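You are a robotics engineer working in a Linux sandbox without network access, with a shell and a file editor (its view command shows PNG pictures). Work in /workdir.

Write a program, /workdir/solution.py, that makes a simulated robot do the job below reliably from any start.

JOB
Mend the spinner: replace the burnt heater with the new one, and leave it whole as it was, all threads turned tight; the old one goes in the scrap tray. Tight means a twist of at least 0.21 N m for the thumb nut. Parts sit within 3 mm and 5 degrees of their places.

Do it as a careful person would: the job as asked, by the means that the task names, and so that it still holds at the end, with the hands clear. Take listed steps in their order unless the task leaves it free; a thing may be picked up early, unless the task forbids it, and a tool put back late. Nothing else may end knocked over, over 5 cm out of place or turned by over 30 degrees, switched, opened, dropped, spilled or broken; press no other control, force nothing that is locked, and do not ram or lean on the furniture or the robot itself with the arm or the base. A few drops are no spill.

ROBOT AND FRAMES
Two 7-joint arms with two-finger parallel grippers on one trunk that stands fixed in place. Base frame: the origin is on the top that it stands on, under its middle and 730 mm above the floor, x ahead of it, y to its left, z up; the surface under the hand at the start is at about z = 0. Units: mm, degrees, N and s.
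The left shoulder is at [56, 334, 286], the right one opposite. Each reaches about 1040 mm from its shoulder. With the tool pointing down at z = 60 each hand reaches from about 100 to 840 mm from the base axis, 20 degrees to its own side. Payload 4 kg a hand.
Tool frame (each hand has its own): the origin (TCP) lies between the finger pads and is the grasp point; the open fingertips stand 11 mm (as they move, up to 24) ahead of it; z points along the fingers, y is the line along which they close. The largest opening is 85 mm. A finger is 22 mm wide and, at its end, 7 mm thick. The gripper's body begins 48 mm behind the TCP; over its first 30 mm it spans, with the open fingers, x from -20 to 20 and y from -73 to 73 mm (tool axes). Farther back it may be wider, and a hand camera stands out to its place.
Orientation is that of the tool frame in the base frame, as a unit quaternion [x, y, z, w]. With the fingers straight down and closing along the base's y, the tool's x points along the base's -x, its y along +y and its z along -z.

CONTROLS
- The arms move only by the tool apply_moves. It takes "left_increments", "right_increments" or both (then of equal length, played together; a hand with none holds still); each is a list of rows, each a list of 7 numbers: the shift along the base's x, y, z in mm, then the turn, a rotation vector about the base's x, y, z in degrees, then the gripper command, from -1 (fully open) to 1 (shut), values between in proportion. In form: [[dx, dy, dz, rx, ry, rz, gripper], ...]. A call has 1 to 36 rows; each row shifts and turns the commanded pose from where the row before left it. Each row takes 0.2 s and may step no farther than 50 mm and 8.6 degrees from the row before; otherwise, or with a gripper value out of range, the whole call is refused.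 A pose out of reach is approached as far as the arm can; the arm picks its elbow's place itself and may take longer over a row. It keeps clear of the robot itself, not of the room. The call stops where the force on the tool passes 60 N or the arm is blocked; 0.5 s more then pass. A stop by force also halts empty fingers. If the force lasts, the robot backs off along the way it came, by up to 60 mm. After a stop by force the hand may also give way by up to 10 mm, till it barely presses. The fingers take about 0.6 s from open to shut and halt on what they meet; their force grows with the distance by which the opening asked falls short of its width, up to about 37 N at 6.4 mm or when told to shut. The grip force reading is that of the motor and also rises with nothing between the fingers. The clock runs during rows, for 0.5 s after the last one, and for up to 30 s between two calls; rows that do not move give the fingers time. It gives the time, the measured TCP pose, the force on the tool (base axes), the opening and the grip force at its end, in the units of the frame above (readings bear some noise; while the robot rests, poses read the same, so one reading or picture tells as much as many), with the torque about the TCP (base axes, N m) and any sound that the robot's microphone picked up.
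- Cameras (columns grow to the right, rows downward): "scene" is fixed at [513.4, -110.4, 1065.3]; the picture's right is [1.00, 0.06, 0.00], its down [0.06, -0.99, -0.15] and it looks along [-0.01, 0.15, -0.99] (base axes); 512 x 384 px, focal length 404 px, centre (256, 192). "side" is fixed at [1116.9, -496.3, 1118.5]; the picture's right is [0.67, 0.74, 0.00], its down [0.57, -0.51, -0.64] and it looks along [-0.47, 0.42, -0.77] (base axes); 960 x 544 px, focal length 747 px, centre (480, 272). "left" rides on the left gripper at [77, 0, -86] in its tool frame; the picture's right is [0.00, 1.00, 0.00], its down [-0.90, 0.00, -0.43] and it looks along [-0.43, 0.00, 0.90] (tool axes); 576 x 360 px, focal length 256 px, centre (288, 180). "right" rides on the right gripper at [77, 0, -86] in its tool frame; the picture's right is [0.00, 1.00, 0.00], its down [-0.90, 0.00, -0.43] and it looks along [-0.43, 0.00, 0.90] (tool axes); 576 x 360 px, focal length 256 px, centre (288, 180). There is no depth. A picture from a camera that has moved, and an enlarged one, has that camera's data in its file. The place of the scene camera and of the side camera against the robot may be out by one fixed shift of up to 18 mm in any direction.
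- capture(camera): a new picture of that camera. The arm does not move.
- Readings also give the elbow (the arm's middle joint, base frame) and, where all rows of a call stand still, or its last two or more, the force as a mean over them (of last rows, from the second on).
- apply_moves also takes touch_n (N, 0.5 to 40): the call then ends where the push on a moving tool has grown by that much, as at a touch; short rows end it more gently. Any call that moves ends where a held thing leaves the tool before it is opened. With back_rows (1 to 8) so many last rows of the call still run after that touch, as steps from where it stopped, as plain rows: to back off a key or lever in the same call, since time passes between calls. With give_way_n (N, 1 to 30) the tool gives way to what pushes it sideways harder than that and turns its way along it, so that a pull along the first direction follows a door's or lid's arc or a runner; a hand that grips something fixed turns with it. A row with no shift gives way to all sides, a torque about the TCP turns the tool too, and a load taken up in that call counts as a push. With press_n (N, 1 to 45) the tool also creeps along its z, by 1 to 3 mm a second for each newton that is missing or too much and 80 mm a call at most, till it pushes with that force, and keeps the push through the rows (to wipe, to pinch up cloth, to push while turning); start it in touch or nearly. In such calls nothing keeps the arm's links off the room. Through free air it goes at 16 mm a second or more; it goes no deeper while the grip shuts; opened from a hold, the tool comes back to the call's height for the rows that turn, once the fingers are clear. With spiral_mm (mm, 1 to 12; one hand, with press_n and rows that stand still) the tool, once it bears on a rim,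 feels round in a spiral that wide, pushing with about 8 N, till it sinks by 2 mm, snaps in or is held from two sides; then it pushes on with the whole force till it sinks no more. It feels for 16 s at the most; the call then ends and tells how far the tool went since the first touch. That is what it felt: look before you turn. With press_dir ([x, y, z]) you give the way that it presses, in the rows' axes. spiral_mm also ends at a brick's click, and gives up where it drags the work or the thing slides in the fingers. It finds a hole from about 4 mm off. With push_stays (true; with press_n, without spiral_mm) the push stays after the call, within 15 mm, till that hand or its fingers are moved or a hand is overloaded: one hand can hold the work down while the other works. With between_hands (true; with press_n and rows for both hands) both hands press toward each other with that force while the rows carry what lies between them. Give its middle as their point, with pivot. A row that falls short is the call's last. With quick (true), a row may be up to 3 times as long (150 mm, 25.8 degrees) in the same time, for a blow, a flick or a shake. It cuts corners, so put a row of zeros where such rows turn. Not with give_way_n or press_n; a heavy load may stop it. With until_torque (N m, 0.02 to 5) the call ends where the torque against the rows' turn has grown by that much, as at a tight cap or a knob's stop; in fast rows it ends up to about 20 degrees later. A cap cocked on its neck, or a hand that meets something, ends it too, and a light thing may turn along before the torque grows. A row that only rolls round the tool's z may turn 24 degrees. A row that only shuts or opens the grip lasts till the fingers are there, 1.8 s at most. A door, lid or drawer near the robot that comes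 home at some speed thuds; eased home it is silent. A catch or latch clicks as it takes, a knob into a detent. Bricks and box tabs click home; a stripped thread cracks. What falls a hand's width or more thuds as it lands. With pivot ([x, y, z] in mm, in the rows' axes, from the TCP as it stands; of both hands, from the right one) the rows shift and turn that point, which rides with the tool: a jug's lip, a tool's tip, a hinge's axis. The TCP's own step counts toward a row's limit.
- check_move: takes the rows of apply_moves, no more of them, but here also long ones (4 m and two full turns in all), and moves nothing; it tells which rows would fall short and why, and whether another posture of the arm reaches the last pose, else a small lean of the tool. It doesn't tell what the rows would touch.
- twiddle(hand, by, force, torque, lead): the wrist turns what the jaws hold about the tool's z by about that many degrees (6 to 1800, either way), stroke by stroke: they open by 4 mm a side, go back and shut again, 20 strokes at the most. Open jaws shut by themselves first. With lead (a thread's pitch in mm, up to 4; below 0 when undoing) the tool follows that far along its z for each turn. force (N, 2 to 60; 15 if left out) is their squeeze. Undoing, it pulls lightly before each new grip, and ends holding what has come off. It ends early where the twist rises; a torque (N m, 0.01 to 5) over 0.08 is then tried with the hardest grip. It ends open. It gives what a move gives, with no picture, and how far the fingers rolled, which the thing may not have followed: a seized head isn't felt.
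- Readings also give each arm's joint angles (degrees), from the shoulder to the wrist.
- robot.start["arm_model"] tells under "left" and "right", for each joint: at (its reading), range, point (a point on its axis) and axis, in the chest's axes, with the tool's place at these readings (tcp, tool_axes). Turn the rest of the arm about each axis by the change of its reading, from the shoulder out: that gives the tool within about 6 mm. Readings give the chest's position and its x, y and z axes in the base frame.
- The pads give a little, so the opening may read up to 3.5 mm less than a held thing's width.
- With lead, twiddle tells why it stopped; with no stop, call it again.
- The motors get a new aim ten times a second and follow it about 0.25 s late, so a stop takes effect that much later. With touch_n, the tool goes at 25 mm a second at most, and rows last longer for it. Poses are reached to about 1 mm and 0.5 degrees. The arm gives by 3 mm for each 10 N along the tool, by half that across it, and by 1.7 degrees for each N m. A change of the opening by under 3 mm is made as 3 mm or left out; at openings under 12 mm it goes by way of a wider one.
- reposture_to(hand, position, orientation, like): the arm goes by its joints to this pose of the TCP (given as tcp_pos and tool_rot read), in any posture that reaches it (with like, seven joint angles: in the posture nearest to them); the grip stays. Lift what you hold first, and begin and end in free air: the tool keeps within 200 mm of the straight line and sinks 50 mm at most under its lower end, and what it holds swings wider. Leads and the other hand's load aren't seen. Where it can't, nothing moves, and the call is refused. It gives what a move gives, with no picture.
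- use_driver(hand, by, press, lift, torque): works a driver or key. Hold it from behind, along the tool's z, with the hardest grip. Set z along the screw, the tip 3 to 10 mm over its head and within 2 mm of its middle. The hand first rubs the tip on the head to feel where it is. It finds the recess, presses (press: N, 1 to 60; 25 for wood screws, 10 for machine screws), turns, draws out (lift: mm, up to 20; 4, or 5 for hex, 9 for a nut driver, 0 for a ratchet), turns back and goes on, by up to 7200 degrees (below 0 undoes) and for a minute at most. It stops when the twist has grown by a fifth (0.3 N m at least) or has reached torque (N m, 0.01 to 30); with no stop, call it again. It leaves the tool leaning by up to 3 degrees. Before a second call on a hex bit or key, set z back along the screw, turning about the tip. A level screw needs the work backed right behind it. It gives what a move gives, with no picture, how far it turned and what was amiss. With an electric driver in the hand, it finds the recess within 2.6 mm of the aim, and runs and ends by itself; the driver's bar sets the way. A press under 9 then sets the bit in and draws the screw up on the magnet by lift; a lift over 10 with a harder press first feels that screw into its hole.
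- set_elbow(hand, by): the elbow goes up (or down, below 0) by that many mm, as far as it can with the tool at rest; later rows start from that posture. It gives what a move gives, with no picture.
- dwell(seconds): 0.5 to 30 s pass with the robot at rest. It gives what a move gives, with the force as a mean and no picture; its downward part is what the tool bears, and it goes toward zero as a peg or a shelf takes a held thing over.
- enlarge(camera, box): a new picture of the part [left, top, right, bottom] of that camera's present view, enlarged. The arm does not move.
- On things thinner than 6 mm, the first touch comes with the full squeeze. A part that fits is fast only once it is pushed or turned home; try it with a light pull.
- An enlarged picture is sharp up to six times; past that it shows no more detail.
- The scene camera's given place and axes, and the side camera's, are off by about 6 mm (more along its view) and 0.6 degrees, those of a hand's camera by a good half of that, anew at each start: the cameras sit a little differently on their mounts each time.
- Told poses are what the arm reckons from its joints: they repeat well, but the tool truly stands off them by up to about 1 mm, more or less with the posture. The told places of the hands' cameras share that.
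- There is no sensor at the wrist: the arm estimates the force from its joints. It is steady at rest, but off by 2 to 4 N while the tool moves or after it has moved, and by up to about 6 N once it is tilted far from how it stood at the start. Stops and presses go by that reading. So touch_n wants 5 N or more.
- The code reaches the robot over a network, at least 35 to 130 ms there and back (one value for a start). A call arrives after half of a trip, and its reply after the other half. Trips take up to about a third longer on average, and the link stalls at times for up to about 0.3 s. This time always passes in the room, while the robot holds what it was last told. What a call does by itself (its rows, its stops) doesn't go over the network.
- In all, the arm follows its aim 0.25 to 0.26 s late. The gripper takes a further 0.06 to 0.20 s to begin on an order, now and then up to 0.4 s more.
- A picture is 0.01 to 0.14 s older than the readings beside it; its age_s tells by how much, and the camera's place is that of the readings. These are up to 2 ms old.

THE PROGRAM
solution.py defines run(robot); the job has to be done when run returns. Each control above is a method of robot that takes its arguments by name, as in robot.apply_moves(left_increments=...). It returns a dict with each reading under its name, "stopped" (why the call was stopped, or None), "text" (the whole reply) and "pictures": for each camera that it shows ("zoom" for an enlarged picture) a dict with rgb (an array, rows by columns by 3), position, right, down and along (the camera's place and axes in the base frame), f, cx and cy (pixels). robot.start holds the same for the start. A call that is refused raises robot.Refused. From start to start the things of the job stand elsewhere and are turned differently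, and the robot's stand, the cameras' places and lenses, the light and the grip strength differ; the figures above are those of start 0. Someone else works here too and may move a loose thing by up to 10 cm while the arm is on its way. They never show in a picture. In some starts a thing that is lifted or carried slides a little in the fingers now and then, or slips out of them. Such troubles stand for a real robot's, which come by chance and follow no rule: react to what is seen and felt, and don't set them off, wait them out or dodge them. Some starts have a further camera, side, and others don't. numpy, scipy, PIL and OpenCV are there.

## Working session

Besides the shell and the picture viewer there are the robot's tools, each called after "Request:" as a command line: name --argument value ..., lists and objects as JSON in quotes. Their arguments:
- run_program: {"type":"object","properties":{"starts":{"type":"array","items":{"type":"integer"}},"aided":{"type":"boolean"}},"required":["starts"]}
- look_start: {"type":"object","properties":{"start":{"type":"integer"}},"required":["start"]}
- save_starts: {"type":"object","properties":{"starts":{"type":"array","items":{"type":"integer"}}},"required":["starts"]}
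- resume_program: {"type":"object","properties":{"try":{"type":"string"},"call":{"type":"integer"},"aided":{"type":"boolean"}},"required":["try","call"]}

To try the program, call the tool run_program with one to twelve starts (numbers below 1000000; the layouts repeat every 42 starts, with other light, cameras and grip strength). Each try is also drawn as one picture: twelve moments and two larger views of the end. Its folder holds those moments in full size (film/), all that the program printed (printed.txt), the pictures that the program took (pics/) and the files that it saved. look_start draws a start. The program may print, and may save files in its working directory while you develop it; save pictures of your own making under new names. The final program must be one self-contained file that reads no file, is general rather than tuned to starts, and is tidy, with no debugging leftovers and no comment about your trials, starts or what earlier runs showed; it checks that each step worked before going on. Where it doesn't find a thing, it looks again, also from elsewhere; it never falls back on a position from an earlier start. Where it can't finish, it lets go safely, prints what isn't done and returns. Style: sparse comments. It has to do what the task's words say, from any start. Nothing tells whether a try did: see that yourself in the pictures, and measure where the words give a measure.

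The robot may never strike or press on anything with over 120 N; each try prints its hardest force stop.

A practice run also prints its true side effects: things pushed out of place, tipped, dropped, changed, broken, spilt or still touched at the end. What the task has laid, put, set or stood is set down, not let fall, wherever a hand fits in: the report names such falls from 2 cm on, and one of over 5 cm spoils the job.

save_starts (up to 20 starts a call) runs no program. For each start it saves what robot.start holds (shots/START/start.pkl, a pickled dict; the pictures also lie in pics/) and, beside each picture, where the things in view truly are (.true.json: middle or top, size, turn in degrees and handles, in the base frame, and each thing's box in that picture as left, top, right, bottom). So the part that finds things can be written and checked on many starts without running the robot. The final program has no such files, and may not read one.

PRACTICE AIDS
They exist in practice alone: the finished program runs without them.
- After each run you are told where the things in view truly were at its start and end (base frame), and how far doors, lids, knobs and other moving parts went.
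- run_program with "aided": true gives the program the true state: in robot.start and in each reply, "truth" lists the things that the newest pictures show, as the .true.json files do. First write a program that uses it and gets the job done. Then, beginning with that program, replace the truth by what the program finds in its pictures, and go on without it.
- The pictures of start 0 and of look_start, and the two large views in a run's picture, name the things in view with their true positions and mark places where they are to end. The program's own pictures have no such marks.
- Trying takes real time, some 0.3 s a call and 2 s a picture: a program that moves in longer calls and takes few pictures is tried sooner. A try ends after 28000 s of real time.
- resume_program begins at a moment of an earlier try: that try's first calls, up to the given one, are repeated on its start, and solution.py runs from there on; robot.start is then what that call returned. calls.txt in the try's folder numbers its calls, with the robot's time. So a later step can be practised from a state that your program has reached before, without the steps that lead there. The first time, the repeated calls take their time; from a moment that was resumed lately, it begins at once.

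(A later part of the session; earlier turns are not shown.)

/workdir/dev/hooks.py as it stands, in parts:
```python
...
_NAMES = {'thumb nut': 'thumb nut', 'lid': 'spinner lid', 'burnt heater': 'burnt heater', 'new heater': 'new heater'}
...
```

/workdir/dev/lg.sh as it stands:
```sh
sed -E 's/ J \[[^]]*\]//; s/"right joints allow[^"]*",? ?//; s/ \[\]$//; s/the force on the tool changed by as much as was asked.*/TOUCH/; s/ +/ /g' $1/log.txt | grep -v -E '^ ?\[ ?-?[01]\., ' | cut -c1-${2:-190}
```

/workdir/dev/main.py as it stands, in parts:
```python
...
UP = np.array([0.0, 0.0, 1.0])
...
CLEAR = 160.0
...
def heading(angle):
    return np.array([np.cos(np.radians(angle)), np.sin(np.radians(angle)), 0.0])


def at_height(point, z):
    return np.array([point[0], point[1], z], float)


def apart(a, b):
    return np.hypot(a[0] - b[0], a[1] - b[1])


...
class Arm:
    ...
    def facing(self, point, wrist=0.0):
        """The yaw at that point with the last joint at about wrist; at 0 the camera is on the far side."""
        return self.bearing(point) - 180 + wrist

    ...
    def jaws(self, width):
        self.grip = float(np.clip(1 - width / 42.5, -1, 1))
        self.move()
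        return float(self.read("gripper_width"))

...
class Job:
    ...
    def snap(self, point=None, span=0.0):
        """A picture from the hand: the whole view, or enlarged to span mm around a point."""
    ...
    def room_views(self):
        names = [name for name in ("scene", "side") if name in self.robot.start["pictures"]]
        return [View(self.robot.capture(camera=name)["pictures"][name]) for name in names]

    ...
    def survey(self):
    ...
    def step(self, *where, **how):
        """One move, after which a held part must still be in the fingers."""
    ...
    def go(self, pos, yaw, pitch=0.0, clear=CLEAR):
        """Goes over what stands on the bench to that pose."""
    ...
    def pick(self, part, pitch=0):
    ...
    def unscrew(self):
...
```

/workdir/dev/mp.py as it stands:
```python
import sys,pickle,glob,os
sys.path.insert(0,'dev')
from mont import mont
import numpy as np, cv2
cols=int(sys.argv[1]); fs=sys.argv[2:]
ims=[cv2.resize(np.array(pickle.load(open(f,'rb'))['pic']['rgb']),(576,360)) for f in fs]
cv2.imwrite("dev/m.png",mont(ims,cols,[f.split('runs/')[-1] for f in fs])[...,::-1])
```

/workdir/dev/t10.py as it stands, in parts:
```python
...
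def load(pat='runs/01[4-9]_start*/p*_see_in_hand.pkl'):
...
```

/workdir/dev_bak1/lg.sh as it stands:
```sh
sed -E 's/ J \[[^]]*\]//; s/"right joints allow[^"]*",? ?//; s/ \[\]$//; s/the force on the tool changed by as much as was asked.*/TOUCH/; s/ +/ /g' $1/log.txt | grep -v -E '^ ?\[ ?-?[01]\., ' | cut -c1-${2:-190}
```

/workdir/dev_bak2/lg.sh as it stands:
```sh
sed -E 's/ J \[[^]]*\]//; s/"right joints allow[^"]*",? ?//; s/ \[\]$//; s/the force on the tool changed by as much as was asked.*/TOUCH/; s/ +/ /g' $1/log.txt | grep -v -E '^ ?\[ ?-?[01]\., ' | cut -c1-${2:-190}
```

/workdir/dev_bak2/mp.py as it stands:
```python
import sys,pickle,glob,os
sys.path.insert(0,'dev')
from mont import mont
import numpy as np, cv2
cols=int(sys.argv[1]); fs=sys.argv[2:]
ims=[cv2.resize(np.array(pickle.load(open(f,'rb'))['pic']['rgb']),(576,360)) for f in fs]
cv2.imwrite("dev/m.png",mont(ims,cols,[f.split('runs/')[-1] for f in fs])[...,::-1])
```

```bash
cd /workdir && python3 dev/sum.py runs/017_start* | cut -c1-200; sh dev/lg.sh runs/017_start10 200 | awk '/> pick lid/,0' | sed -n '14,75p'; python3 dev/mp.py 4 $(ls runs/017_start10/p*.pkl | sed -n '18,25p')
```

```text
017_start10 #195 t458 meas 9 err 0.0 tray 0 pick 2 gaps [] the lid slipped out of the fingers | Stopped: the lid was not found. Not done: take the lid off; put the burnt heater in t
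     #98 t236 appl 14[ 2.4 -70.5 0.8 0. 0. -112. ] g1.00 -> [316.1, -236.0, 159.4] F [0.2, 0.6, -0.6] Mz -0.03 w 0.0 32.0 'stopped in row 5 (right hand): the held thing left the tool; the commanded po
     !!EXC set_down Slipped('the lid slipped out of the fingers')
     !!EXC park Slipped('the lid slipped out of the fingers')
     < measure (None, 'TRUE', (([ 313., -233., 115.]), 95, 'age', 0))
     < measure (None, 'TRUE', (([ 313., -233., 115.]), 95, 'age', 0))
     < measure (None, 'TRUE', (([ 313., -233., 115.]), 95, 'age', 0))
     < measure (None, 'TRUE', (([ 313., -233., 115.]), 95, 'age', 0))
     #156 t372 appl 10[-298.4 57.4 -240.1 0. 0. 34.6] g-1.00 -> [-299.4, 195.6, 177.0] F [0.4, 0.1, 0.6] Mz -0.06 w 84.8 0.0 ["right hand out of reach, approached as far as the arm can: row 10 (row 10
     !!MOVED fruit chew bar [-278. 185. 10.] [-315. 216. 10.]
     !!MOVED fruit chew bar [-315. 216. 10.] [-347. 251. 10.]
     !!MOVED fruit chew bar [-347. 251. 10.] [-386. 145. 10.]
     !!MOVED fruit chew bar [-386. 145. 10.] [-355. 107. 10.]
     !!MOVED fruit chew bar [-355. 107. 10.] [-419. 176. 10.]
     !!MOVED fruit chew bar [-419. 176. 10.] [-381. 286. 10.]
017_start14 #293 t556 meas 9 err 0.9 tray 3 pick 5 gaps [] OK
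017_start17 #324 t628 meas 11 err 0.7 tray 4 pick 5 gaps [] OK
     < centre_in_tray True
017_start19 #293 t579 meas 9 err 0.9 tray 3 pick 5 gaps [] OK
     slid [ 4.6 -0. 0.8 20. ] -> [ 1.4 0.1 0.7 20. 0.7 0.8 0.9 1. ]
017_start21 #305 t593 meas 9 err 0.6 tray 3 pick 5 gaps [3.4] OK
017_start23 #299 t579 meas 9 err 0.6 tray 3 pick 5 gaps [] OK
017_start24 #293 t562 meas 9 err 0.5 tray 3 pick 5 gaps [] OK
017_start25 #292 t564 meas 9 err 1.5 tray 3 pick 5 gaps [1.5] OK
     slid [ 7.3 0. 1.9 30. ] -> [ 8.5 -0.1 1.5 30. 6.4 -0.6 2.3 0. ]
     slid [-0.3 0. 9.1 0. ] -> [ 0.4 -0.1 19.9 0. -0.2 -0.6 20.9 0. ]
017_start26 #294 t570 meas 9 err 0.7 tray 3 pick 5 gaps [] OK
     slid [-0.1 -0. 9.4 0. ] -> [-0.5 0. 12.5 0. -0.3 -0.3 11.7 0. ]
017_start28 #300 t599 meas 9 err 1.2 tray 4 pick 5 gaps [] OK
     slid [0.8 0. 9.8 0. ] -> [-1.1 0.2 9.6 0. -0.1 -0.1 9.7 0. ]
017_start37 #305 t591 meas 9 err 0.7 tray 4 pick 5 gaps [] OK
017_start6 #309 t591 meas 10 err 1.7 tray 3 pick 6 gaps [] the lid slipped out of the fingers | OK
     < measure ((([474.9, 17.3, 105. ]), 'tilt 0.0'), 'TRUE', (([474., 19., 105.]), 0, 'age', 0))
     #186 t347 appl 9[ 0. 0. 44.9 0. 0. 0. ] g1.00 {'touch_n': 14} -> [497.0, -48.3, 129.2] F [-0.7, -1.1, -0.5] Mz -0.11 w 0.0 30.4 'stopped in row 9 (right hand): the held thing left the tool; the c
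     !!EXC pick Slipped('the lid slipped out of the fingers')
     !!EXC assemble Slipped('the lid slipped out of the fingers')
 . fit_rings [ 315.1 -216. 105.2] tilt 0.3 seen 0.77
 . triangulate [ 315. -216. 105.6]
 . fit_rings [ 315. -216. 105.] tilt 0.0 seen 0.74
 < measure ((([ 315., -216., 105.]), 'tilt 0.0'), 'TRUE', (([ 315., -216., 105.]), 0, 'age', 0))
 < locate 
 #91 t227 appl 1[0. 0. 0. 0. 0. 0.] g-0.22 -> [314.7, -215.9, 157.6] F [0.5, 2.3, -0.5] Mz 0.01 w 52.4 0.1
 #92 t227 appl 1[ 0.3 0.2 -3.6 0. 0. 0. ] g-0.22 -> [314.9, -215.9, 153.6] F [0.0, 2.2, -0.4] Mz 0.08 w 52.4 0.0
 #93 t230 appl 8[ 0. 0. -39.9 0. 0. 0. ] g-0.22 {'touch_n': 8} -> [315.2, -216.0, 113.7] F [-0.5, 1.4, 0.0] Mz 0.08 w 52.4 0.0
 > hold lid [ 315. -216. 105.]
 #94 t231 appl 1[0. 0. 0. 0. 0. 0.] g1.00 -> [315.3, -215.8, 113.9] F [-0.6, 1.2, 0.3] Mz 0.1 w 33.5 43.9
 < hold (True, (([-0.3, 0. , 8.9]), (0.0)))
 #95 t233 appl 10[ 0. 0. 45.1 0. 0. 0. ] g1.00 {'touch_n': 14} -> [315.6, -216.0, 159.8] F [-0.7, 1.5, -1.4] Mz -0.06 w 33.5 43.8
 < pick None
 > see_machine
 pic 18 {'camera': 'right'}
 . match_rings [ 314.8 -216. 0. ] 0.57
 . fit_rings [ 315. -216.2 0. ] tilt 0.0 seen 0.67
 < see_machine (([ 315. , -216.2, 0. ]), '', 'TRUE', ([ 315., -216., 58.]))
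 > set_down [ 317.5 -286.2 49. ] -267.9525646906708
 #98 t236 appl 14[ 2.4 -70.5 0.8 0. 0. -112. ] g1.00 -> [316.1, -236.0, 159.4] F [0.2, 0.6, -0.6] Mz -0.03 w 0.0 32.0 ['stopped in row 5 (right hand): the held thing left the tool; the commanded pose 
 !!EXC set_down Slipped('the lid slipped out of the fingers')
 !!EXC park Slipped('the lid slipped out of the fingers')
 > park lid
 > pick lid
 > locate lid
 #100 t240 appl 1[0. 0. 0. 0.1 0. 0. ] g-1.00 -> [316.0, -236.0, 159.3] F [0.4, 0.8, -0.5] Mz -0.05 w 84.8 0.1
 > measure lid [ 316.1 -236. 75. ]
 #101 t243 appl 13[ 99.6 9. 0.6 0.2 -0.1 103.3] g-1.00 -> [415.5, -226.5, 160.0] F [-0.6, 0.9, -1.2] Mz -0.04 w 84.8 0.0
 pic 19 {'camera': 'right', 'box': [34, 95, 279, 248]}
 . match_pose 1 [ 296.1 -228.3 75. ] 0.18 tilt 0
 . fit_rings [ 301.7 -224.4 83.2] tilt 2.4 seen 0.41
 . match_pose 9 [ 292.9 -234.7 105. ] 0.25 tilt 0
 . fit_rings [ 288.7 -238. 99.6] tilt 6.3 seen 0.30
 . match_pose 216 [ 294.8 -234.4 104.4] 0.33 tilt 24
 . fit_rings [ 294.5 -234.6 103.7] tilt 22.6 seen 0.31
 #104 t252 appl 3[-99.6 -9.1 0. 0. 0. 0. ] g-1.00 -> [315.8, -236.2, 159.8] F [0.8, 2.2, -0.6] Mz 0.05 w 84.8 0.1
 #105 t254 appl 4[ 0.1 0. -32.9 0. 0. 0. ] g-1.00 {'touch_n': 12} -> [316.1, -236.0, 127.2] F [0.8, 1.4, -0.8] Mz -0.07 w 84.8 0.0
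 pic 20 {'camera': 'right', 'box': [146, 101, 436, 283]}
 . match_pose 1 [ 318.7 -239.2 75. ] 0.23 tilt 0
 . fit_rings [ 318.3 -235.9 80.2] tilt 0.9 seen 0.34
 . match_pose 9 [ 315.5 -219.2 99. ] 0.28 tilt 0
 . fit_rings [ 315.5 -218.6 99. ] tilt 2.0 seen 0.42
 . match_pose 216 [ 315.3 -218.2 110.2] 0.28 tilt 12
 . fit_rings [ 314.9 -216.1 112.6] tilt 9.2 seen 0.44
 < measure (None, 'TRUE', (([ 313., -233., 115.]), 95, 'age', 0))
 > see_machine
 #108 t262 appl 1[ 0. 0. 32.9 0. 0. 0. ] g-1.00 -> [316.5, -236.4, 160.0] F [0.0, 0.2, -0.7] Mz 0.11 w 84.8 0.1
 #109 t263 appl 1[-1.2 19.9 0. 0. 0. 0. ] g-1.00 -> [314.5, -216.4, 159.6] F [0.7, 0.2, -0.6] Mz 0.03 w 84.8 0.0
 pic 21 {'camera': 'right'}
 . match_rings [ 315. -219.1 0. ] 0.63
 . fit_rings [ 315. -216.3 0. ] tilt 0.0 seen 0.66
 < see_machine (([ 315. , -216.3, 0. ]), '', 'TRUE', ([ 315., -216., 58.]))
 #112 t267 appl 9[ 1.2 -19.8 70.1 0. 0. -75. ] g-1.00 -> [315.3, -236.2, 230.4] F [0.4, 1.1, -0.4] Mz -0.11 w 84.8 0.1
 pic 22 {'camera': 'right'}
 . match_rings [ 315.4 -235.5 105. ] 0.16
 . match_rings [ 305.8 -242.5 75. ] 0.18
 . match_rings [ 297.4 -250.3 30. ] 0.20
 #115 t272 appl 11[ 0.2 0. 99.9 0. 0. 90. ] g-1.00 -> [316.1, -236.2, 330.3] F [0.3, 1.1, -0.7] Mz -0.12 w 84.8 0.0
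 pic 23 {'camera': 'right'}
 . match_rings [ 313.1 -236.1 105. ] 0.24
 . match_rings [ 318.1 -222.1 75. ] 0.23
 . match_rings [ 322.1 -230.1 30. ] 0.20
```

View /workdir/dev/m.png

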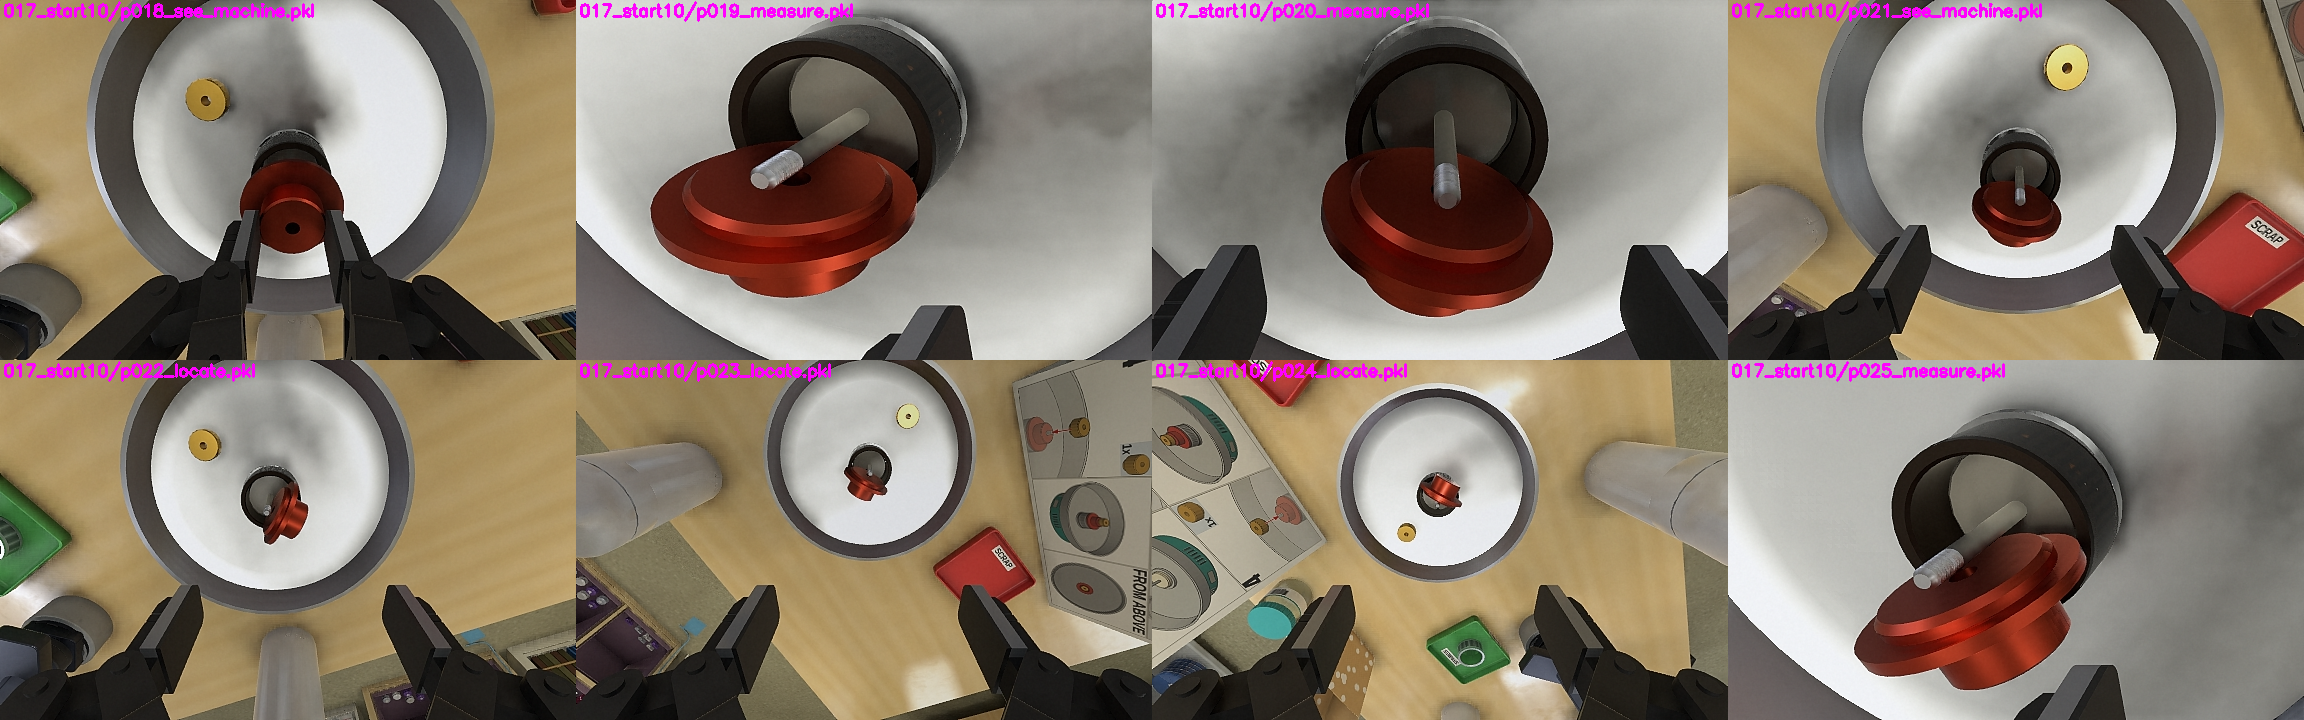

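```bash
cd /workdir && python3 - <<'EOF'
import pickle
d=pickle.load(open('runs/017_start10/p022_locate.pkl','rb'))
for t in d['truth']:
    if t['name'] in('spinner lid','thumb nut'): print(t)
EOF
sh dev/lg.sh runs/017_start10 400 | grep "#98 "; sh dev/lg.sh runs/017_start17 200 | awk '/> pick new/,/< pick/' | grep -v -E "match_pose|fit_rings|triang" | head -50
```

```text
{'name': 'spinner lid', 'centre': [313.0, -233.0, 102.0], 'size': [58.0, 58.0, 26.0], 'yaw': 162.0, 'tilt': 95, 'foot_top_z': [63.0, 141.0]}
{'name': 'thumb nut', 'centre': [339.0, -143.0, 58.0], 'size': [28.0, 28.0, 17.0], 'yaw': 58.0, 'tilt': 0, 'foot_top_z': [49.0, 66.0]}
 #98 t236 appl 14[ 2.4 -70.5 0.8 0. 0. -112. ] g1.00 -> [316.1, -236.0, 159.4] F [0.2, 0.6, -0.6] Mz -0.03 w 0.0 32.0 ['stopped in row 5 (right hand): the held thing left the tool; the commanded pose is now the measured one']
 > pick new heater 0
 > locate new heater
 #140 t306 appl 1[0. 0. 0. 0. 0. 0.] g-1.00 -> [634.7, -8.6, 257.7] F [0.7, -0.6, 0.8] Mz -0.03 w 85.3 0.1
 > measure new heater [165.6 149.4 30. ]
 #141 t308 appl 11[-371.1 135.8 -98.1 -14.1 10.5 48.3] g-1.00 -> [263.2, 127.8, 159.4] F [2.1, -0.5, 0.9] Mz 0.07 w 85.3 0.1
 pic 26 {'camera': 'right', 'box': [82, 90, 280, 214]}
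 #144 t311 appl 3[-101.7 19.1 0.2 0. 0. 0.4] g-1.00 -> [161.1, 146.8, 160.6] F [2.7, -1.5, 0.7] Mz 0.07 w 85.3 0.1
 #145 t315 appl 8[ 0.1 0.1 -77.3 0. 0. 0. ] g-1.00 {'touch_n': 12} -> [161.6, 147.0, 82.5] F [0.0, -0.5, 1.9] Mz 0.07 w 85.3 0.1
 pic 27 {'camera': 'right', 'box': [151, 105, 434, 282]}
 < measure ((([161.7, 146.8, 30. ]), 'tilt 0.0'), 'TRUE', (([162., 147., 30.]), 0, 'age', 0))
 < locate 
 > centre_in_tray new heater
 < centre_in_tray False
 #148 t317 appl 1[0. 0. 0. 0. 0. 0.] g-0.73 -> [161.9, 147.0, 82.6] F [0.1, -0.6, 2.0] Mz 0.08 w 74.4 0.2
 #149 t318 appl 1[ 0.1 -0.3 -12.8 0. 0. -0.1] g-0.73 -> [162.3, 147.0, 70.2] F [0.0, -0.7, 1.2] Mz 0.21 w 74.4 0.1
 #150 t320 appl 9[ -0.1 0. -40. 0. 0. 0. ] g-0.73 {'touch_n': 8} -> [161.8, 147.6, 44.5] F [0.7, 0.0, 3.5] Mz -0.06 w 74.4 0.5 ["stopped in row 8 (right hand): TOUCH
 #151 t321 appl 1[ 0. 0. 35.5 0. -0.1 0. ] g-0.73 -> [161.9, 146.6, 79.5] F [1.5, 0.6, 0.8] Mz 0.03 w 74.4 0.0
 > locate new heater
 #152 t322 appl 1[0. 0. 0. 0. 0. 0.] g-1.00 -> [161.8, 146.9, 79.6] F [1.2, 0.5, 0.9] Mz 0.04 w 85.3 0.0
 > measure new heater [161.7 146.8 30. ]
 #153 t323 appl 3[ 0. 0. 80.1 0. 0. 0. ] g-1.00 -> [162.3, 146.3, 160.1] F [1.8, -0.5, -0.3] Mz -0.15 w 85.3 0.1
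 #154 t325 appl 3[ 97.6 -21.2 0. -0.3 0. -0.1] g-1.00 -> [259.6, 125.7, 159.8] F [1.7, -1.5, 2.4] Mz 0.24 w 85.3 0.0
 pic 28 {'camera': 'right', 'box': [82, 90, 279, 214]}
 #157 t327 appl 4[-115.4 46.3 0. 0. 0. 2.5] g-1.00 -> [143.5, 171.6, 159.6] F [1.5, -1.9, 0.5] Mz 0.1 w 85.3 0.0
 #158 t331 appl 8[ 0.2 0.1 -76.7 0. 0. 0. ] g-1.00 {'touch_n': 12} -> [144.6, 171.7, 82.3] F [1.6, -1.0, 3.5] Mz 0.02 w 85.3 0.1
 !!MOVED favour box [-280. 162. 33.] [-281. 242. 33.]
 pic 29 {'camera': 'right', 'box': [150, 105, 434, 282]}
 < measure ((([143.8, 172. , 30. ]), 'tilt 0.0'), 'TRUE', (([144., 172., 30.]), 0, 'age', 0))
 < locate 
 > centre_in_tray new heater
 > see_tray spares tray
 #161 t334 appl 2[ 0. 0. 77.1 0. 0. 0. ] g-1.00 -> [144.8, 172.0, 160.7] F [1.7, -1.3, 1.9] Mz -0.1 w 85.3 0.0
 #162 t335 appl 4[ 12.6 -61.6 123.8 0.1 0. -2.9] g-1.00 -> [156.7, 109.6, 284.6] F [0.2, -0.4, 0.2] Mz 0.04 w 85.3 0.0
 pic 30 {'camera': 'right'}
 . find_tray [161.9 150.8 4. ] 0.97
 < see_tray (([161.9, 150.8, 4. ]), 'TRUE', ([162., 151., 11.]))
 #165 t338 appl 1[0. 0. 0. 0. 0. 0.] g1.00 -> [156.5, 110.1, 283.8] F [0.2, -0.4, 0.3] Mz 0.04 w 0.0 29.1
 #166 t339 appl 4[ -13.1 61.8 -124.2 -0.1 0. 0.5] g1.00 -> [144.4, 172.2, 159.5] F [1.7, -0.6, 1.8] Mz 0.17 w 0.0 28.5
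 #167 t343 appl 9[ -0.1 0. -82.8 0. 0. 0. ] g1.00 {'touch_n': 12} -> [143.7, 172.0, 76.5] F [0.2, -1.6, 1.6] Mz 0.21 w 0.0 29.0
 #168 t345 appl 7[ 0. 0. -34.9 0. 0. 0. ] g1.00 {'touch_n': 8} -> [143.7, 171.6, 41.5] F [0.2, -0.8, 1.3] Mz 0.06 w 0.0 28.8
 #169 t347 appl 8[ 25.8 -30.3 0.1 0. 0. 0. ] g1.00 {'touch_n': 10} -> [169.9, 141.8, 42.4] F [2.1, -0.5, 0.7] Mz 0.0 w 0.0 28.8
 #170 t348 appl 1[-5.2 6.1 0. 0. 0. 0. ] g1.00 -> [164.3, 147.5, 42.5] F [3.0, -2.1, 1.3] Mz -0.04 w 0.0 28.8
 #171 t349 appl 2[ 0. 0. 50. 0. 0. 0.] g1.00 -> [164.5, 147.7, 92.3] F [3.5, -0.7, 0.1] Mz -0.06 w 0.0 28.4
 < centre_in_tray True
 > locate new heater
 #172 t351 appl 1[0. 0. 0. 0. 0. 0.] g-1.00 -> [164.5, 148.2, 92.4] F [2.8, -0.6, 0.0] Mz -0.06 w 85.3 0.0
 > measure new heater [164.4 147.7 30. ]
 #173 t352 appl 2[ 0. 0. 67.8 0. 0. 0. ] g-1.00 -> [164.7, 147.8, 160.5] F [-0.2, -1.2, 0.7] Mz -0.09 w 85.3 0.1
 #174 t353 appl 3[ 97.6 -21.4 -0.1 0.1 0. -0.4] g-1.00 -> [262.2, 126.3, 159.6] F [0.9, -0.7, 0.7] Mz -0.06 w 85.3 0.1
 pic 31 {'camera': 'right', 'box': [82, 90, 279, 214]}
```

```bash
cd /workdir && cat > dev/drops.py <<'EOF'


# ---- dev: drop experiment
def _run(robot):
    job = Job(robot); arm = job.arm
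    rng = np.random.default_rng(int(np.asarray(robot.start['pictures']['scene']['rgb']).sum()) % 100000)
    job.survey(); job.unscrew()
    def drop(part, offset, z):
        a = rng.uniform(0, 360)
        job.go(at_height(job.machine, CLEAR), arm.facing(job.machine), arm.pitch)
        job.step(at_height(job.machine + offset * heading(a), z), arm.facing(job.machine, rng.uniform(-40, 40)))
        job.held = None; where = arm.pos.copy()
        arm.jaws(part.width + 6); robot.dwell(seconds=3); arm.jaws(85)
        tag = part.name.split()[0]
        _stack.append('wide_' + tag); job.go(at_height(where, 260), arm.facing(where)); job.snap(); _stack.pop()
        t = _T[_NAMES[part.name]]
        if t['n'] != _n[1]:
            _stack.append('room_' + tag); job.room_views(); _stack.pop(); t = _T[_NAMES[part.name]]
        print('%s off %.0f z %.0f -> r %.0f z %.0f tilt %s moved %.0f' % (tag, offset, z, apart(t['c'], job.machine), t['c'][2], t.get('tilt'), apart(t['c'], where)))
        part.place = t['c'] + part.height / 2 * UP
        if 8 < (t.get('tilt') or 0) and apart(t['c'], arm.shoulder) < 690:
            _stack.append('close_' + tag)
            for wrist in (-120, 0, 120):
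                job.go(at_height(t['c'], CLEAR), arm.facing(t['c'], wrist)); job.snap(t['c'], 150)
            _stack.pop()
        return t
    try:
        drop(job.nut, rng.uniform(4, 42), CLEAR)
        job.pick(job.lid); t = drop(job.lid, rng.uniform(6, 55), CLEAR)
        if apart(t['c'], job.machine) > 45:
            job.pick(job.old); off = rng.choice([rng.uniform(15, 60), rng.uniform(95, 150)]); drop(job.old, off, CLEAR + 0.3 * off)
        job.pick(job.new); drop(job.new, rng.choice([rng.uniform(15, 60), rng.uniform(95, 150)]), CLEAR)
    except Trouble as e:
        print('trouble', e)
EOF
cat dev/main.py dev/hooks.py dev/drops.py > solution.py && python3 -m py_compile solution.py
```

```text
(no output)
```

Request:
run_program --starts '[0,1,2,3,4,7,8,9,12,29,30,32]' --aided true

```text
start 0: the program ran to its end; ended at 320 s after 161 calls; force stops 0; side effects: maker burnt on the floor; maker burnt was dropped, not set down; picture: runs/018_start0/film.png
truly, at the start (base frame, mm): hire floss maker middle [465.0, -24.0, 58.0], turned 31.0 degrees; new heater middle [146.0, 101.0, 17.0], turned -12.0 degrees; spinner lid middle [465.0, -24.0, 92.0], turned 31.0 degrees; thumb nut middle [465.0, -24.0, 114.0], turned 31.0 degrees; burnt heater middle [465.0, -24.0, 71.0], turned 31.0 degrees; scrap tray top [789.0, 78.0, 4.0], turned 11.0 degrees; favour jar lid middle [400.0, 315.0, 81.0], turned -180.0 degrees; favour jar middle [400.0, 315.0, 43.0], turned -180.0 degrees; floss maker leaflet middle [672.0, 292.0, 133.0], turned 6.0 degrees; kraft party bag middle [240.0, 315.0, 59.0]
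truly, at the end (base frame, mm): hire floss maker middle [465.0, -24.0, 58.0], turned 31.0 degrees; new heater middle [458.0, -114.0, 78.0], turned -41.0 degrees; spinner lid middle [434.0, -66.0, 64.0], turned 6.0 degrees; thumb nut middle [511.0, -18.0, 63.0], turned 104.0 degrees; burnt heater middle [967.0, -566.0, -702.0], turned 62.0 degrees; scrap tray top [789.0, 78.0, 4.0], turned 11.0 degrees; favour jar lid middle [400.0, 315.0, 81.0], turned -180.0 degrees; kraft party bag middle [240.0, 315.0, 59.0]; spares tray middle [147.0, 104.0, 11.0], turned -12.0 degrees; scrap tray middle [789.0, 78.0, 11.0], turned 11.0 degrees; favour jar middle [400.0, 315.0, 43.0], turned -180.0 degrees
thumb off 13 z 160 -> r 46 z 63 tilt 90 moved 33
lid off 47 z 160 -> r 57 z 64 tilt 5 moved 10
burnt off 146 z 204 -> r 774 z -702 tilt 90 moved 658
new off 102 z 160 -> r 90 z 78 tilt 98 moved 34

start 1: the program ran to its end; ended at 361 s after 170 calls; force stops 0; side effects: maker burnt was dropped, not set down; picture: runs/018_start1/film.png
truly, at the start (base frame, mm): hire floss maker middle [443.0, 4.0, 58.0], turned -22.0 degrees; new heater middle [168.0, 55.0, 17.0], turned 9.0 degrees; spinner lid middle [443.0, 4.0, 92.0], turned -22.0 degrees; thumb nut middle [443.0, 4.0, 114.0], turned -22.0 degrees; burnt heater middle [443.0, 4.0, 71.0], turned -22.0 degrees; scrap tray top [767.0, 19.0, 4.0], turned 7.0 degrees; favour jar lid middle [400.0, 315.0, 81.0], turned -180.0 degrees; favour jar middle [400.0, 315.0, 43.0], turned -180.0 degrees; kraft party bag middle [240.0, 315.0, 59.0]; spares tray middle [167.0, 59.0, 11.0], turned 9.0 degrees; floss maker leaflet middle [750.0, 298.0, 133.0], turned 4.0 degrees
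truly, at the end (base frame, mm): hire floss maker middle [443.0, 5.0, 58.0], turned -22.0 degrees; new heater middle [404.0, 22.0, 70.0], turned -11.0 degrees; spinner lid middle [395.0, -65.0, 62.0], turned -53.0 degrees; thumb nut middle [373.0, 71.0, 58.0], turned 72.0 degrees; burnt heater middle [491.0, -11.0, 70.0], turned -167.0 degrees; scrap tray top [767.0, 19.0, 4.0], turned 7.0 degrees; spares tray middle [167.0, 59.0, 11.0], turned 9.0 degrees; favour jar lid middle [400.0, 315.0, 81.0], turned -180.0 degrees; favour jar middle [400.0, 315.0, 43.0], turned -180.0 degrees; kraft party bag middle [240.0, 315.0, 59.0]; scrap tray middle [767.0, 19.0, 11.0], turned 7.0 degrees; floss maker leaflet middle [750.0, 298.0, 133.0], turned 4.0 degrees
thumb off 12 z 160 -> r 96 z 58 tilt 0 moved 84
lid off 21 z 160 -> r 85 z 62 tilt 180 moved 64
burnt off 120 z 196 -> r 51 z 70 tilt 163 moved 69
new off 32 z 160 -> r 42 z 70 tilt 19 moved 11

start 2: the program ran to its end; ended at 348 s after 186 calls; force stops 0; side effects: none; picture: runs/018_start2/film.png
truly, at the start (base frame, mm): hire floss maker middle [414.0, -24.0, 58.0], turned 10.0 degrees; new heater middle [157.0, 97.0, 17.0], turned -13.0 degrees; spinner lid middle [414.0, -24.0, 92.0], turned 10.0 degrees; thumb nut middle [414.0, -24.0, 114.0], turned 10.0 degrees; burnt heater middle [414.0, -24.0, 71.0], turned 10.0 degrees; scrap tray top [762.0, 26.0, 4.0], turned -22.0 degrees; favour jar lid middle [350.0, 315.0, 81.0], turned -180.0 degrees; favour jar middle [350.0, 315.0, 43.0], turned -180.0 degrees; kraft party bag middle [190.0, 315.0, 59.0]; floss maker leaflet middle [725.0, 290.0, 133.0], turned 2.0 degrees; spares tray middle [158.0, 100.0, 11.0], turned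 -13.0 degrees
truly, at the end (base frame, mm): hire floss maker middle [414.0, -24.0, 58.0], turned 10.0 degrees; new heater middle [157.0, 97.0, 17.0], turned -13.0 degrees; spinner lid middle [459.0, -60.0, 62.0], turned 40.0 degrees; thumb nut middle [361.0, 15.0, 58.0], turned 27.0 degrees; burnt heater middle [413.0, -23.0, 71.0], turned 10.0 degrees; scrap tray top [762.0, 26.0, 4.0], turned -22.0 degrees; spares tray middle [158.0, 100.0, 11.0], turned -13.0 degrees; favour jar lid middle [350.0, 315.0, 81.0], turned -180.0 degrees; favour jar middle [350.0, 315.0, 43.0], turned -180.0 degrees; scrap tray middle [762.0, 26.0, 11.0], turned -22.0 degrees; kraft party bag middle [190.0, 315.0, 59.0]; floss maker leaflet middle [725.0, 290.0, 133.0], turned 2.0 degrees
thumb off 34 z 160 -> r 66 z 58 tilt 180 moved 33
lid off 53 z 160 -> r 55 z 64 tilt 5 moved 2
trouble the burnt heater could not be picked up

start 3: the program ran to its end; ended at 348 s after 175 calls; force stops 0; side effects: maker burnt was dropped, not set down; picture: runs/018_start3/film.png
truly, at the start (base frame, mm): hire floss maker middle [449.0, -44.0, 58.0], turned 27.0 degrees; new heater middle [165.0, 99.0, 17.0], turned -25.0 degrees; spinner lid middle [449.0, -44.0, 92.0], turned 27.0 degrees; thumb nut middle [449.0, -44.0, 114.0], turned 27.0 degrees; burnt heater middle [449.0, -44.0, 71.0], turned 27.0 degrees; scrap tray top [765.0, 68.0, 4.0], turned 15.0 degrees; favour jar lid middle [400.0, 315.0, 81.0], turned -180.0 degrees; kraft party bag middle [240.0, 315.0, 59.0]; favour jar middle [400.0, 315.0, 43.0], turned -180.0 degrees; spares tray middle [166.0, 103.0, 11.0], turned -25.0 degrees
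truly, at the end (base frame, mm): hire floss maker middle [449.0, -44.0, 58.0], turned 27.0 degrees; new heater middle [407.0, -10.0, 67.0], turned -61.0 degrees; spinner lid middle [389.0, -66.0, 62.0], turned 91.0 degrees; thumb nut middle [451.0, 0.0, 63.0], turned 87.0 degrees; burnt heater middle [491.0, -75.0, 67.0], turned 128.0 degrees; scrap tray top [765.0, 68.0, 4.0], turned 15.0 degrees; spares tray middle [166.0, 103.0, 11.0], turned -25.0 degrees; favour jar lid middle [400.0, 315.0, 81.0], turned -180.0 degrees; favour jar middle [400.0, 315.0, 43.0], turned -180.0 degrees; kraft party bag middle [240.0, 315.0, 59.0]; scrap tray middle [765.0, 68.0, 11.0], turned 15.0 degrees; floss maker leaflet middle [736.0, 292.0, 133.0], turned 2.0 degrees
thumb off 24 z 160 -> r 44 z 63 tilt 90 moved 23
lid off 11 z 160 -> r 65 z 62 tilt 0 moved 54
burnt off 119 z 196 -> r 51 z 67 tilt 170 moved 69
new off 48 z 160 -> r 55 z 67 tilt 10 moved 7

start 4: the program ran to its end; ended at 414 s after 213 calls; force stops 0; side effects: maker burnt was dropped, not set down; picture: runs/018_start4/film.png
truly, at the start (base frame, mm): hire floss maker middle [267.0, -136.0, 58.0], turned -81.0 degrees; new heater middle [312.0, 228.0, 17.0], turned -104.0 degrees; spinner lid middle [267.0, -136.0, 92.0], turned -81.0 degrees; thumb nut middle [267.0, -136.0, 114.0], turned -81.0 degrees; burnt heater middle [267.0, -136.0, 71.0], turned -81.0 degrees; scrap tray top [340.0, -461.0, 4.0], turned -93.0 degrees; favour jar lid middle [565.0, -50.0, 81.0], turned 90.0 degrees; floss maker leaflet middle [543.0, -354.0, 133.0], turned -89.0 degrees; favour jar middle [565.0, -50.0, 43.0], turned 90.0 degrees; kraft party bag middle [565.0, 110.0, 59.0];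 scrap tray middle [340.0, -461.0, 11.0], turned -93.0 degrees
truly, at the end (base frame, mm): hire floss maker middle [267.0, -136.0, 58.0], turned -81.0 degrees; new heater middle [246.0, -174.0, 75.0], turned -86.0 degrees; spinner lid middle [273.0, -224.0, 62.0], turned -173.0 degrees; thumb nut middle [218.0, -162.0, 58.0], turned -92.0 degrees; burnt heater middle [289.0, -88.0, 67.0], turned -73.0 degrees; scrap tray top [340.0, -461.0, 4.0], turned -93.0 degrees; scrap tray middle [340.0, -461.0, 11.0], turned -93.0 degrees; floss maker leaflet middle [543.0, -354.0, 133.0], turned -89.0 degrees; favour jar lid middle [565.0, -50.0, 81.0], turned 90.0 degrees; favour jar middle [565.0, -50.0, 43.0], turned 90.0 degrees; spares tray middle [316.0, 227.0, 11.0], turned -104.0 degrees; kraft party bag middle [565.0, 110.0, 59.0]
thumb off 28 z 160 -> r 55 z 58 tilt 180 moved 27
lid off 31 z 160 -> r 87 z 62 tilt 180 moved 67
burnt off 42 z 173 -> r 53 z 67 tilt 10 moved 10
new off 43 z 160 -> r 44 z 75 tilt 32 moved 10

start 7: the program ran to its end; ended at 363 s after 184 calls; force stops 0; side effects: maker burnt was dropped, not set down; picture: runs/018_start7/film.png
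truly, at the start (base frame, mm): hire floss maker middle [336.0, -159.0, 58.0], turned -64.0 degrees; new heater middle [149.0, 118.0, 17.0], turned -60.0 degrees; spinner lid middle [336.0, -159.0, 92.0], turned -64.0 degrees; thumb nut middle [336.0, -159.0, 114.0], turned -64.0 degrees; burnt heater middle [336.0, -159.0, 71.0], turned -64.0 degrees; scrap tray top [623.0, -368.0, 4.0], turned -10.0 degrees; favour jar lid middle [506.0, 81.0, 81.0], turned 135.0 degrees; favour jar middle [506.0, 81.0, 43.0], turned 135.0 degrees; scrap tray middle [623.0, -368.0, 11.0], turned -10.0 degrees; kraft party bag middle [392.0, 194.0, 59.0]; floss maker leaflet middle [739.0, -167.0, 133.0], turned -45.0 degrees
truly, at the end (base frame, mm): hire floss maker middle [336.0, -159.0, 58.0], turned -64.0 degrees; new heater middle [338.0, -144.0, 73.0], turned -97.0 degrees; spinner lid middle [416.0, -193.0, 62.0], turned 179.0 degrees; thumb nut middle [297.0, -212.0, 58.0], turned -63.0 degrees; burnt heater middle [355.0, -209.0, 67.0], turned 149.0 degrees; scrap tray top [623.0, -368.0, 4.0], turned -10.0 degrees; favour jar lid middle [506.0, 81.0, 81.0], turned 135.0 degrees; favour jar middle [506.0, 81.0, 43.0], turned 135.0 degrees; spares tray middle [153.0, 120.0, 11.0], turned -60.0 degrees; kraft party bag middle [392.0, 194.0, 59.0]; scrap tray middle [623.0, -368.0, 11.0], turned -10.0 degrees; floss maker leaflet middle [739.0, -167.0, 133.0], turned -45.0 degrees
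thumb off 35 z 160 -> r 66 z 58 tilt 180 moved 32
lid off 41 z 160 -> r 87 z 62 tilt 180 moved 45
burnt off 110 z 193 -> r 54 z 67 tilt 170 moved 57
new off 17 z 160 -> r 15 z 73 tilt 20 moved 2

start 8: the program ran to its end; ended at 341 s after 170 calls; force stops 0; side effects: maker burnt was dropped, not set down; picture: runs/018_start8/film.png
truly, at the start (base frame, mm): hire floss maker middle [438.0, 7.0, 58.0], turned 14.0 degrees; new heater middle [148.0, 159.0, 17.0], turned 0.0 degrees; spinner lid middle [438.0, 7.0, 92.0], turned 14.0 degrees; thumb nut middle [438.0, 7.0, 114.0], turned 14.0 degrees; burnt heater middle [438.0, 7.0, 71.0], turned 14.0 degrees; scrap tray top [828.0, 30.0, 4.0], turned 4.0 degrees; favour jar lid middle [400.0, 315.0, 81.0], turned -180.0 degrees; favour jar middle [400.0, 315.0, 43.0], turned -180.0 degrees; kraft party bag middle [240.0, 315.0, 59.0]; floss maker leaflet middle [685.0, 302.0, 133.0], turned 3.0 degrees; spares tray middle [148.0, 163.0, 11.0], turned 0.0 degrees
truly, at the end (base frame, mm): hire floss maker middle [438.0, 7.0, 58.0], turned 14.0 degrees; new heater middle [169.0, 174.0, 17.0], turned 26.0 degrees; spinner lid middle [401.0, -63.0, 62.0], turned -47.0 degrees; thumb nut middle [394.0, 69.0, 58.0], turned -92.0 degrees; burnt heater middle [503.0, -54.0, 77.0], turned 161.0 degrees; scrap tray top [828.0, 30.0, 4.0], turned 4.0 degrees; favour jar lid middle [400.0, 315.0, 81.0], turned -180.0 degrees; kraft party bag middle [240.0, 315.0, 59.0]; spares tray middle [147.0, 165.0, 11.0], turned 1.0 degrees; favour jar middle [400.0, 315.0, 43.0], turned -180.0 degrees
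thumb off 11 z 160 -> r 76 z 58 tilt 180 moved 65
lid off 42 z 160 -> r 76 z 62 tilt 180 moved 33
burnt off 41 z 172 -> r 89 z 77 tilt 90 moved 59
new off 145 z 160 -> r 317 z 17 tilt 0 moved 172

start 9: the program ran to its end; ended at 342 s after 165 calls; force stops 0; side effects: maker burnt was dropped, not set down; picture: runs/018_start9/film.png
truly, at the start (base frame, mm): hire floss maker middle [481.0, -47.0, 58.0], turned 24.0 degrees; new heater middle [160.0, 141.0, 17.0], turned -23.0 degrees; spinner lid middle [481.0, -47.0, 92.0], turned 24.0 degrees; thumb nut middle [481.0, -47.0, 114.0], turned 25.0 degrees; burnt heater middle [481.0, -47.0, 71.0], turned 24.0 degrees; scrap tray top [755.0, 41.0, 4.0], turned 12.0 degrees; favour jar lid middle [400.0, 315.0, 81.0], turned -180.0 degrees; favour jar middle [400.0, 315.0, 43.0], turned -180.0 degrees; floss maker leaflet middle [667.0, 289.0, 133.0], turned -1.0 degrees; kraft party bag middle [240.0, 315.0, 59.0]; spares tray middle [161.0, 145.0, 11.0], turned -23.0 degrees
truly, at the end (base frame, mm): 
thumb off 33 z 160 -> r 72 z 58 tilt 180 moved 39
lid off 43 z 160 -> r 87 z 62 tilt 180 moved 44
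burnt off 142 z 203 -> r 1 z 71 tilt 0 moved 143
new off 20 z 160 -> r 372 z 17 tilt 0 moved 354

start 12: the program ran to its end; ended at 363 s after 179 calls; force stops 0; side effects: maker burnt was dropped, not set down; picture: runs/018_start12/film.png
truly, at the start (base frame, mm): hire floss maker middle [372.0, -43.0, 58.0], turned -5.0 degrees; new heater middle [93.0, 164.0, 17.0], turned 19.0 degrees; spinner lid middle [372.0, -43.0, 92.0], turned -5.0 degrees; thumb nut middle [372.0, -43.0, 114.0], turned -5.0 degrees; burnt heater middle [372.0, -43.0, 71.0], turned -5.0 degrees; scrap tray top [743.0, 58.0, 4.0], turned 25.0 degrees; favour jar lid middle [350.0, 315.0, 81.0], turned -180.0 degrees; favour jar middle [350.0, 315.0, 43.0], turned -180.0 degrees; kraft party bag middle [190.0, 315.0, 59.0]; spares tray middle [92.0, 168.0, 11.0], turned 19.0 degrees
truly, at the end (base frame, mm): hire floss maker middle [372.0, -43.0, 58.0], turned -5.0 degrees; new heater middle [386.0, 7.0, 74.0], turned -18.0 degrees; spinner lid middle [303.0, -62.0, 62.0], turned -134.0 degrees; thumb nut middle [377.0, -91.0, 58.0], turned -74.0 degrees; burnt heater middle [330.0, -1.0, 62.0], turned 56.0 degrees; scrap tray top [743.0, 58.0, 4.0], turned 25.0 degrees; favour jar lid middle [350.0, 315.0, 81.0], turned -180.0 degrees; favour jar middle [350.0, 315.0, 43.0], turned -180.0 degrees; spares tray middle [92.0, 168.0, 11.0], turned 19.0 degrees; kraft party bag middle [190.0, 315.0, 59.0]; scrap tray middle [743.0, 58.0, 11.0], turned 25.0 degrees; floss maker leaflet middle [699.0, 300.0, 133.0], turned 1.0 degrees
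thumb off 40 z 160 -> r 48 z 58 tilt 180 moved 9
lid off 43 z 160 -> r 71 z 62 tilt 180 moved 28
burnt off 112 z 193 -> r 54 z 67 tilt 170 moved 58
new off 50 z 160 -> r 52 z 74 tilt 29 moved 3

start 29: the program ran to its end; ended at 347 s after 170 calls; force stops 0; side effects: maker burnt was dropped, not set down; picture: runs/018_start29/film.png
truly, at the start (base frame, mm): hire floss maker middle [394.0, -244.0, 58.0], turned -46.0 degrees; new heater middle [178.0, -22.0, 17.0], turned -36.0 degrees; spinner lid middle [394.0, -244.0, 92.0], turned -46.0 degrees; thumb nut middle [394.0, -244.0, 114.0], turned -46.0 degrees; burnt heater middle [394.0, -244.0, 71.0], turned -46.0 degrees; scrap tray top [604.0, -380.0, 4.0], turned -53.0 degrees; favour jar lid middle [506.0, 11.0, 81.0], turned 135.0 degrees; favour jar middle [506.0, 11.0, 43.0], turned 135.0 degrees; kraft party bag middle [392.0, 124.0, 59.0]; floss maker leaflet middle [688.0, -183.0, 133.0], turned -44.0 degrees
truly, at the end (base frame, mm): hire floss maker middle [394.0, -244.0, 58.0], turned -46.0 degrees; new heater middle [448.0, -175.0, 76.0], turned 169.0 degrees; spinner lid middle [376.0, -183.0, 62.0], turned -32.0 degrees; thumb nut middle [365.0, -304.0, 58.0], turned -59.0 degrees; burnt heater middle [379.0, -241.0, 73.0], turned -47.0 degrees; scrap tray top [604.0, -380.0, 4.0], turned -53.0 degrees; favour jar lid middle [506.0, 11.0, 81.0], turned 135.0 degrees; favour jar middle [506.0, 11.0, 43.0], turned 135.0 degrees; floss maker leaflet middle [688.0, -183.0, 133.0], turned -44.0 degrees; scrap tray middle [604.0, -380.0, 11.0], turned -53.0 degrees; kraft party bag middle [392.0, 124.0, 59.0]; spares tray middle [181.0, -18.0, 11.0], turned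 -36.0 degrees
thumb off 34 z 160 -> r 66 z 58 tilt 180 moved 32
lid off 9 z 160 -> r 64 z 62 tilt 0 moved 56
burnt off 15 z 165 -> r 15 z 73 tilt 20 moved 1
new off 118 z 160 -> r 89 z 76 tilt 90 moved 56

start 30: the program ran to its end; ended at 320 s after 161 calls; force stops 0; side effects: none; picture: runs/018_start30/film.png
truly, at the start (base frame, mm): hire floss maker middle [491.0, -32.0, 58.0], turned -32.0 degrees; new heater middle [199.0, 25.0, 17.0], turned 33.0 degrees; spinner lid middle [491.0, -32.0, 92.0], turned -32.0 degrees; thumb nut middle [491.0, -32.0, 114.0], turned -32.0 degrees; burnt heater middle [491.0, -32.0, 71.0], turned -32.0 degrees; scrap tray top [764.0, 86.0, 4.0], turned -2.0 degrees; favour jar lid middle [400.0, 315.0, 81.0], turned -180.0 degrees; kraft party bag middle [240.0, 315.0, 59.0]; favour jar middle [400.0, 315.0, 43.0], turned -180.0 degrees; spares tray middle [197.0, 28.0, 11.0], turned 33.0 degrees
truly, at the end (base frame, mm): hire floss maker middle [491.0, -32.0, 58.0], turned -32.0 degrees; new heater middle [449.0, -108.0, 77.0], turned 14.0 degrees; spinner lid middle [440.0, -56.0, 64.0], turned -24.0 degrees; thumb nut middle [557.0, 35.0, 58.0], turned 76.0 degrees; burnt heater middle [535.0, -41.0, 70.0], turned -56.0 degrees; scrap tray top [764.0, 86.0, 4.0], turned -2.0 degrees; spares tray middle [197.0, 28.0, 11.0], turned 33.0 degrees; favour jar lid middle [400.0, 315.0, 81.0], turned -180.0 degrees; scrap tray middle [764.0, 86.0, 11.0], turned -2.0 degrees; kraft party bag middle [240.0, 315.0, 59.0]; favour jar middle [400.0, 315.0, 43.0], turned -180.0 degrees
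thumb off 14 z 160 -> r 95 z 58 tilt 0 moved 82
lid off 46 z 160 -> r 55 z 64 tilt 5 moved 10
burnt off 36 z 171 -> r 46 z 70 tilt 19 moved 10
new off 58 z 160 -> r 86 z 77 tilt 90 moved 32

start 32: the program ran to its end; ended at 350 s after 170 calls; force stops 0; side effects: maker burnt was dropped, not set down; picture: runs/018_start32/film.png
truly, at the start (base frame, mm): hire floss maker middle [315.0, -187.0, 58.0], turned -15.0 degrees; new heater middle [132.0, 114.0, 17.0], turned -22.0 degrees; spinner lid middle [315.0, -187.0, 92.0], turned -15.0 degrees; thumb nut middle [315.0, -187.0, 114.0], turned -15.0 degrees; burnt heater middle [315.0, -187.0, 71.0], turned -15.0 degrees; scrap tray top [574.0, -327.0, 4.0], turned -33.0 degrees; favour jar lid middle [506.0, 81.0, 81.0], turned 135.0 degrees; favour jar middle [506.0, 81.0, 43.0], turned 135.0 degrees; kraft party bag middle [392.0, 194.0, 59.0]; floss maker leaflet middle [714.0, -165.0, 133.0], turned -48.0 degrees; scrap tray middle [574.0, -327.0, 11.0], turned -33.0 degrees
truly, at the end (base frame, mm): hire floss maker middle [315.0, -187.0, 58.0], turned -15.0 degrees; new heater middle [293.0, -135.0, 66.0], turned -107.0 degrees; spinner lid middle [378.0, -127.0, 62.0], turned -27.0 degrees; thumb nut middle [300.0, -266.0, 58.0], turned -127.0 degrees; burnt heater middle [237.0, -168.0, 64.0], turned 152.0 degrees; scrap tray top [574.0, -327.0, 4.0], turned -33.0 degrees; favour jar lid middle [506.0, 81.0, 81.0], turned 135.0 degrees; favour jar middle [506.0, 81.0, 43.0], turned 135.0 degrees; spares tray middle [133.0, 117.0, 11.0], turned -22.0 degrees; kraft party bag middle [392.0, 194.0, 59.0]; scrap tray middle [574.0, -327.0, 11.0], turned -33.0 degrees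; floss maker leaflet middle [714.0, -165.0, 133.0], turned -48.0 degrees
thumb off 21 z 160 -> r 80 z 58 tilt 0 moved 60
lid off 25 z 160 -> r 88 z 62 tilt 180 moved 62
burnt off 23 z 167 -> r 81 z 64 tilt 176 moved 58
new off 55 z 160 -> r 56 z 66 tilt 10 moved 1
```

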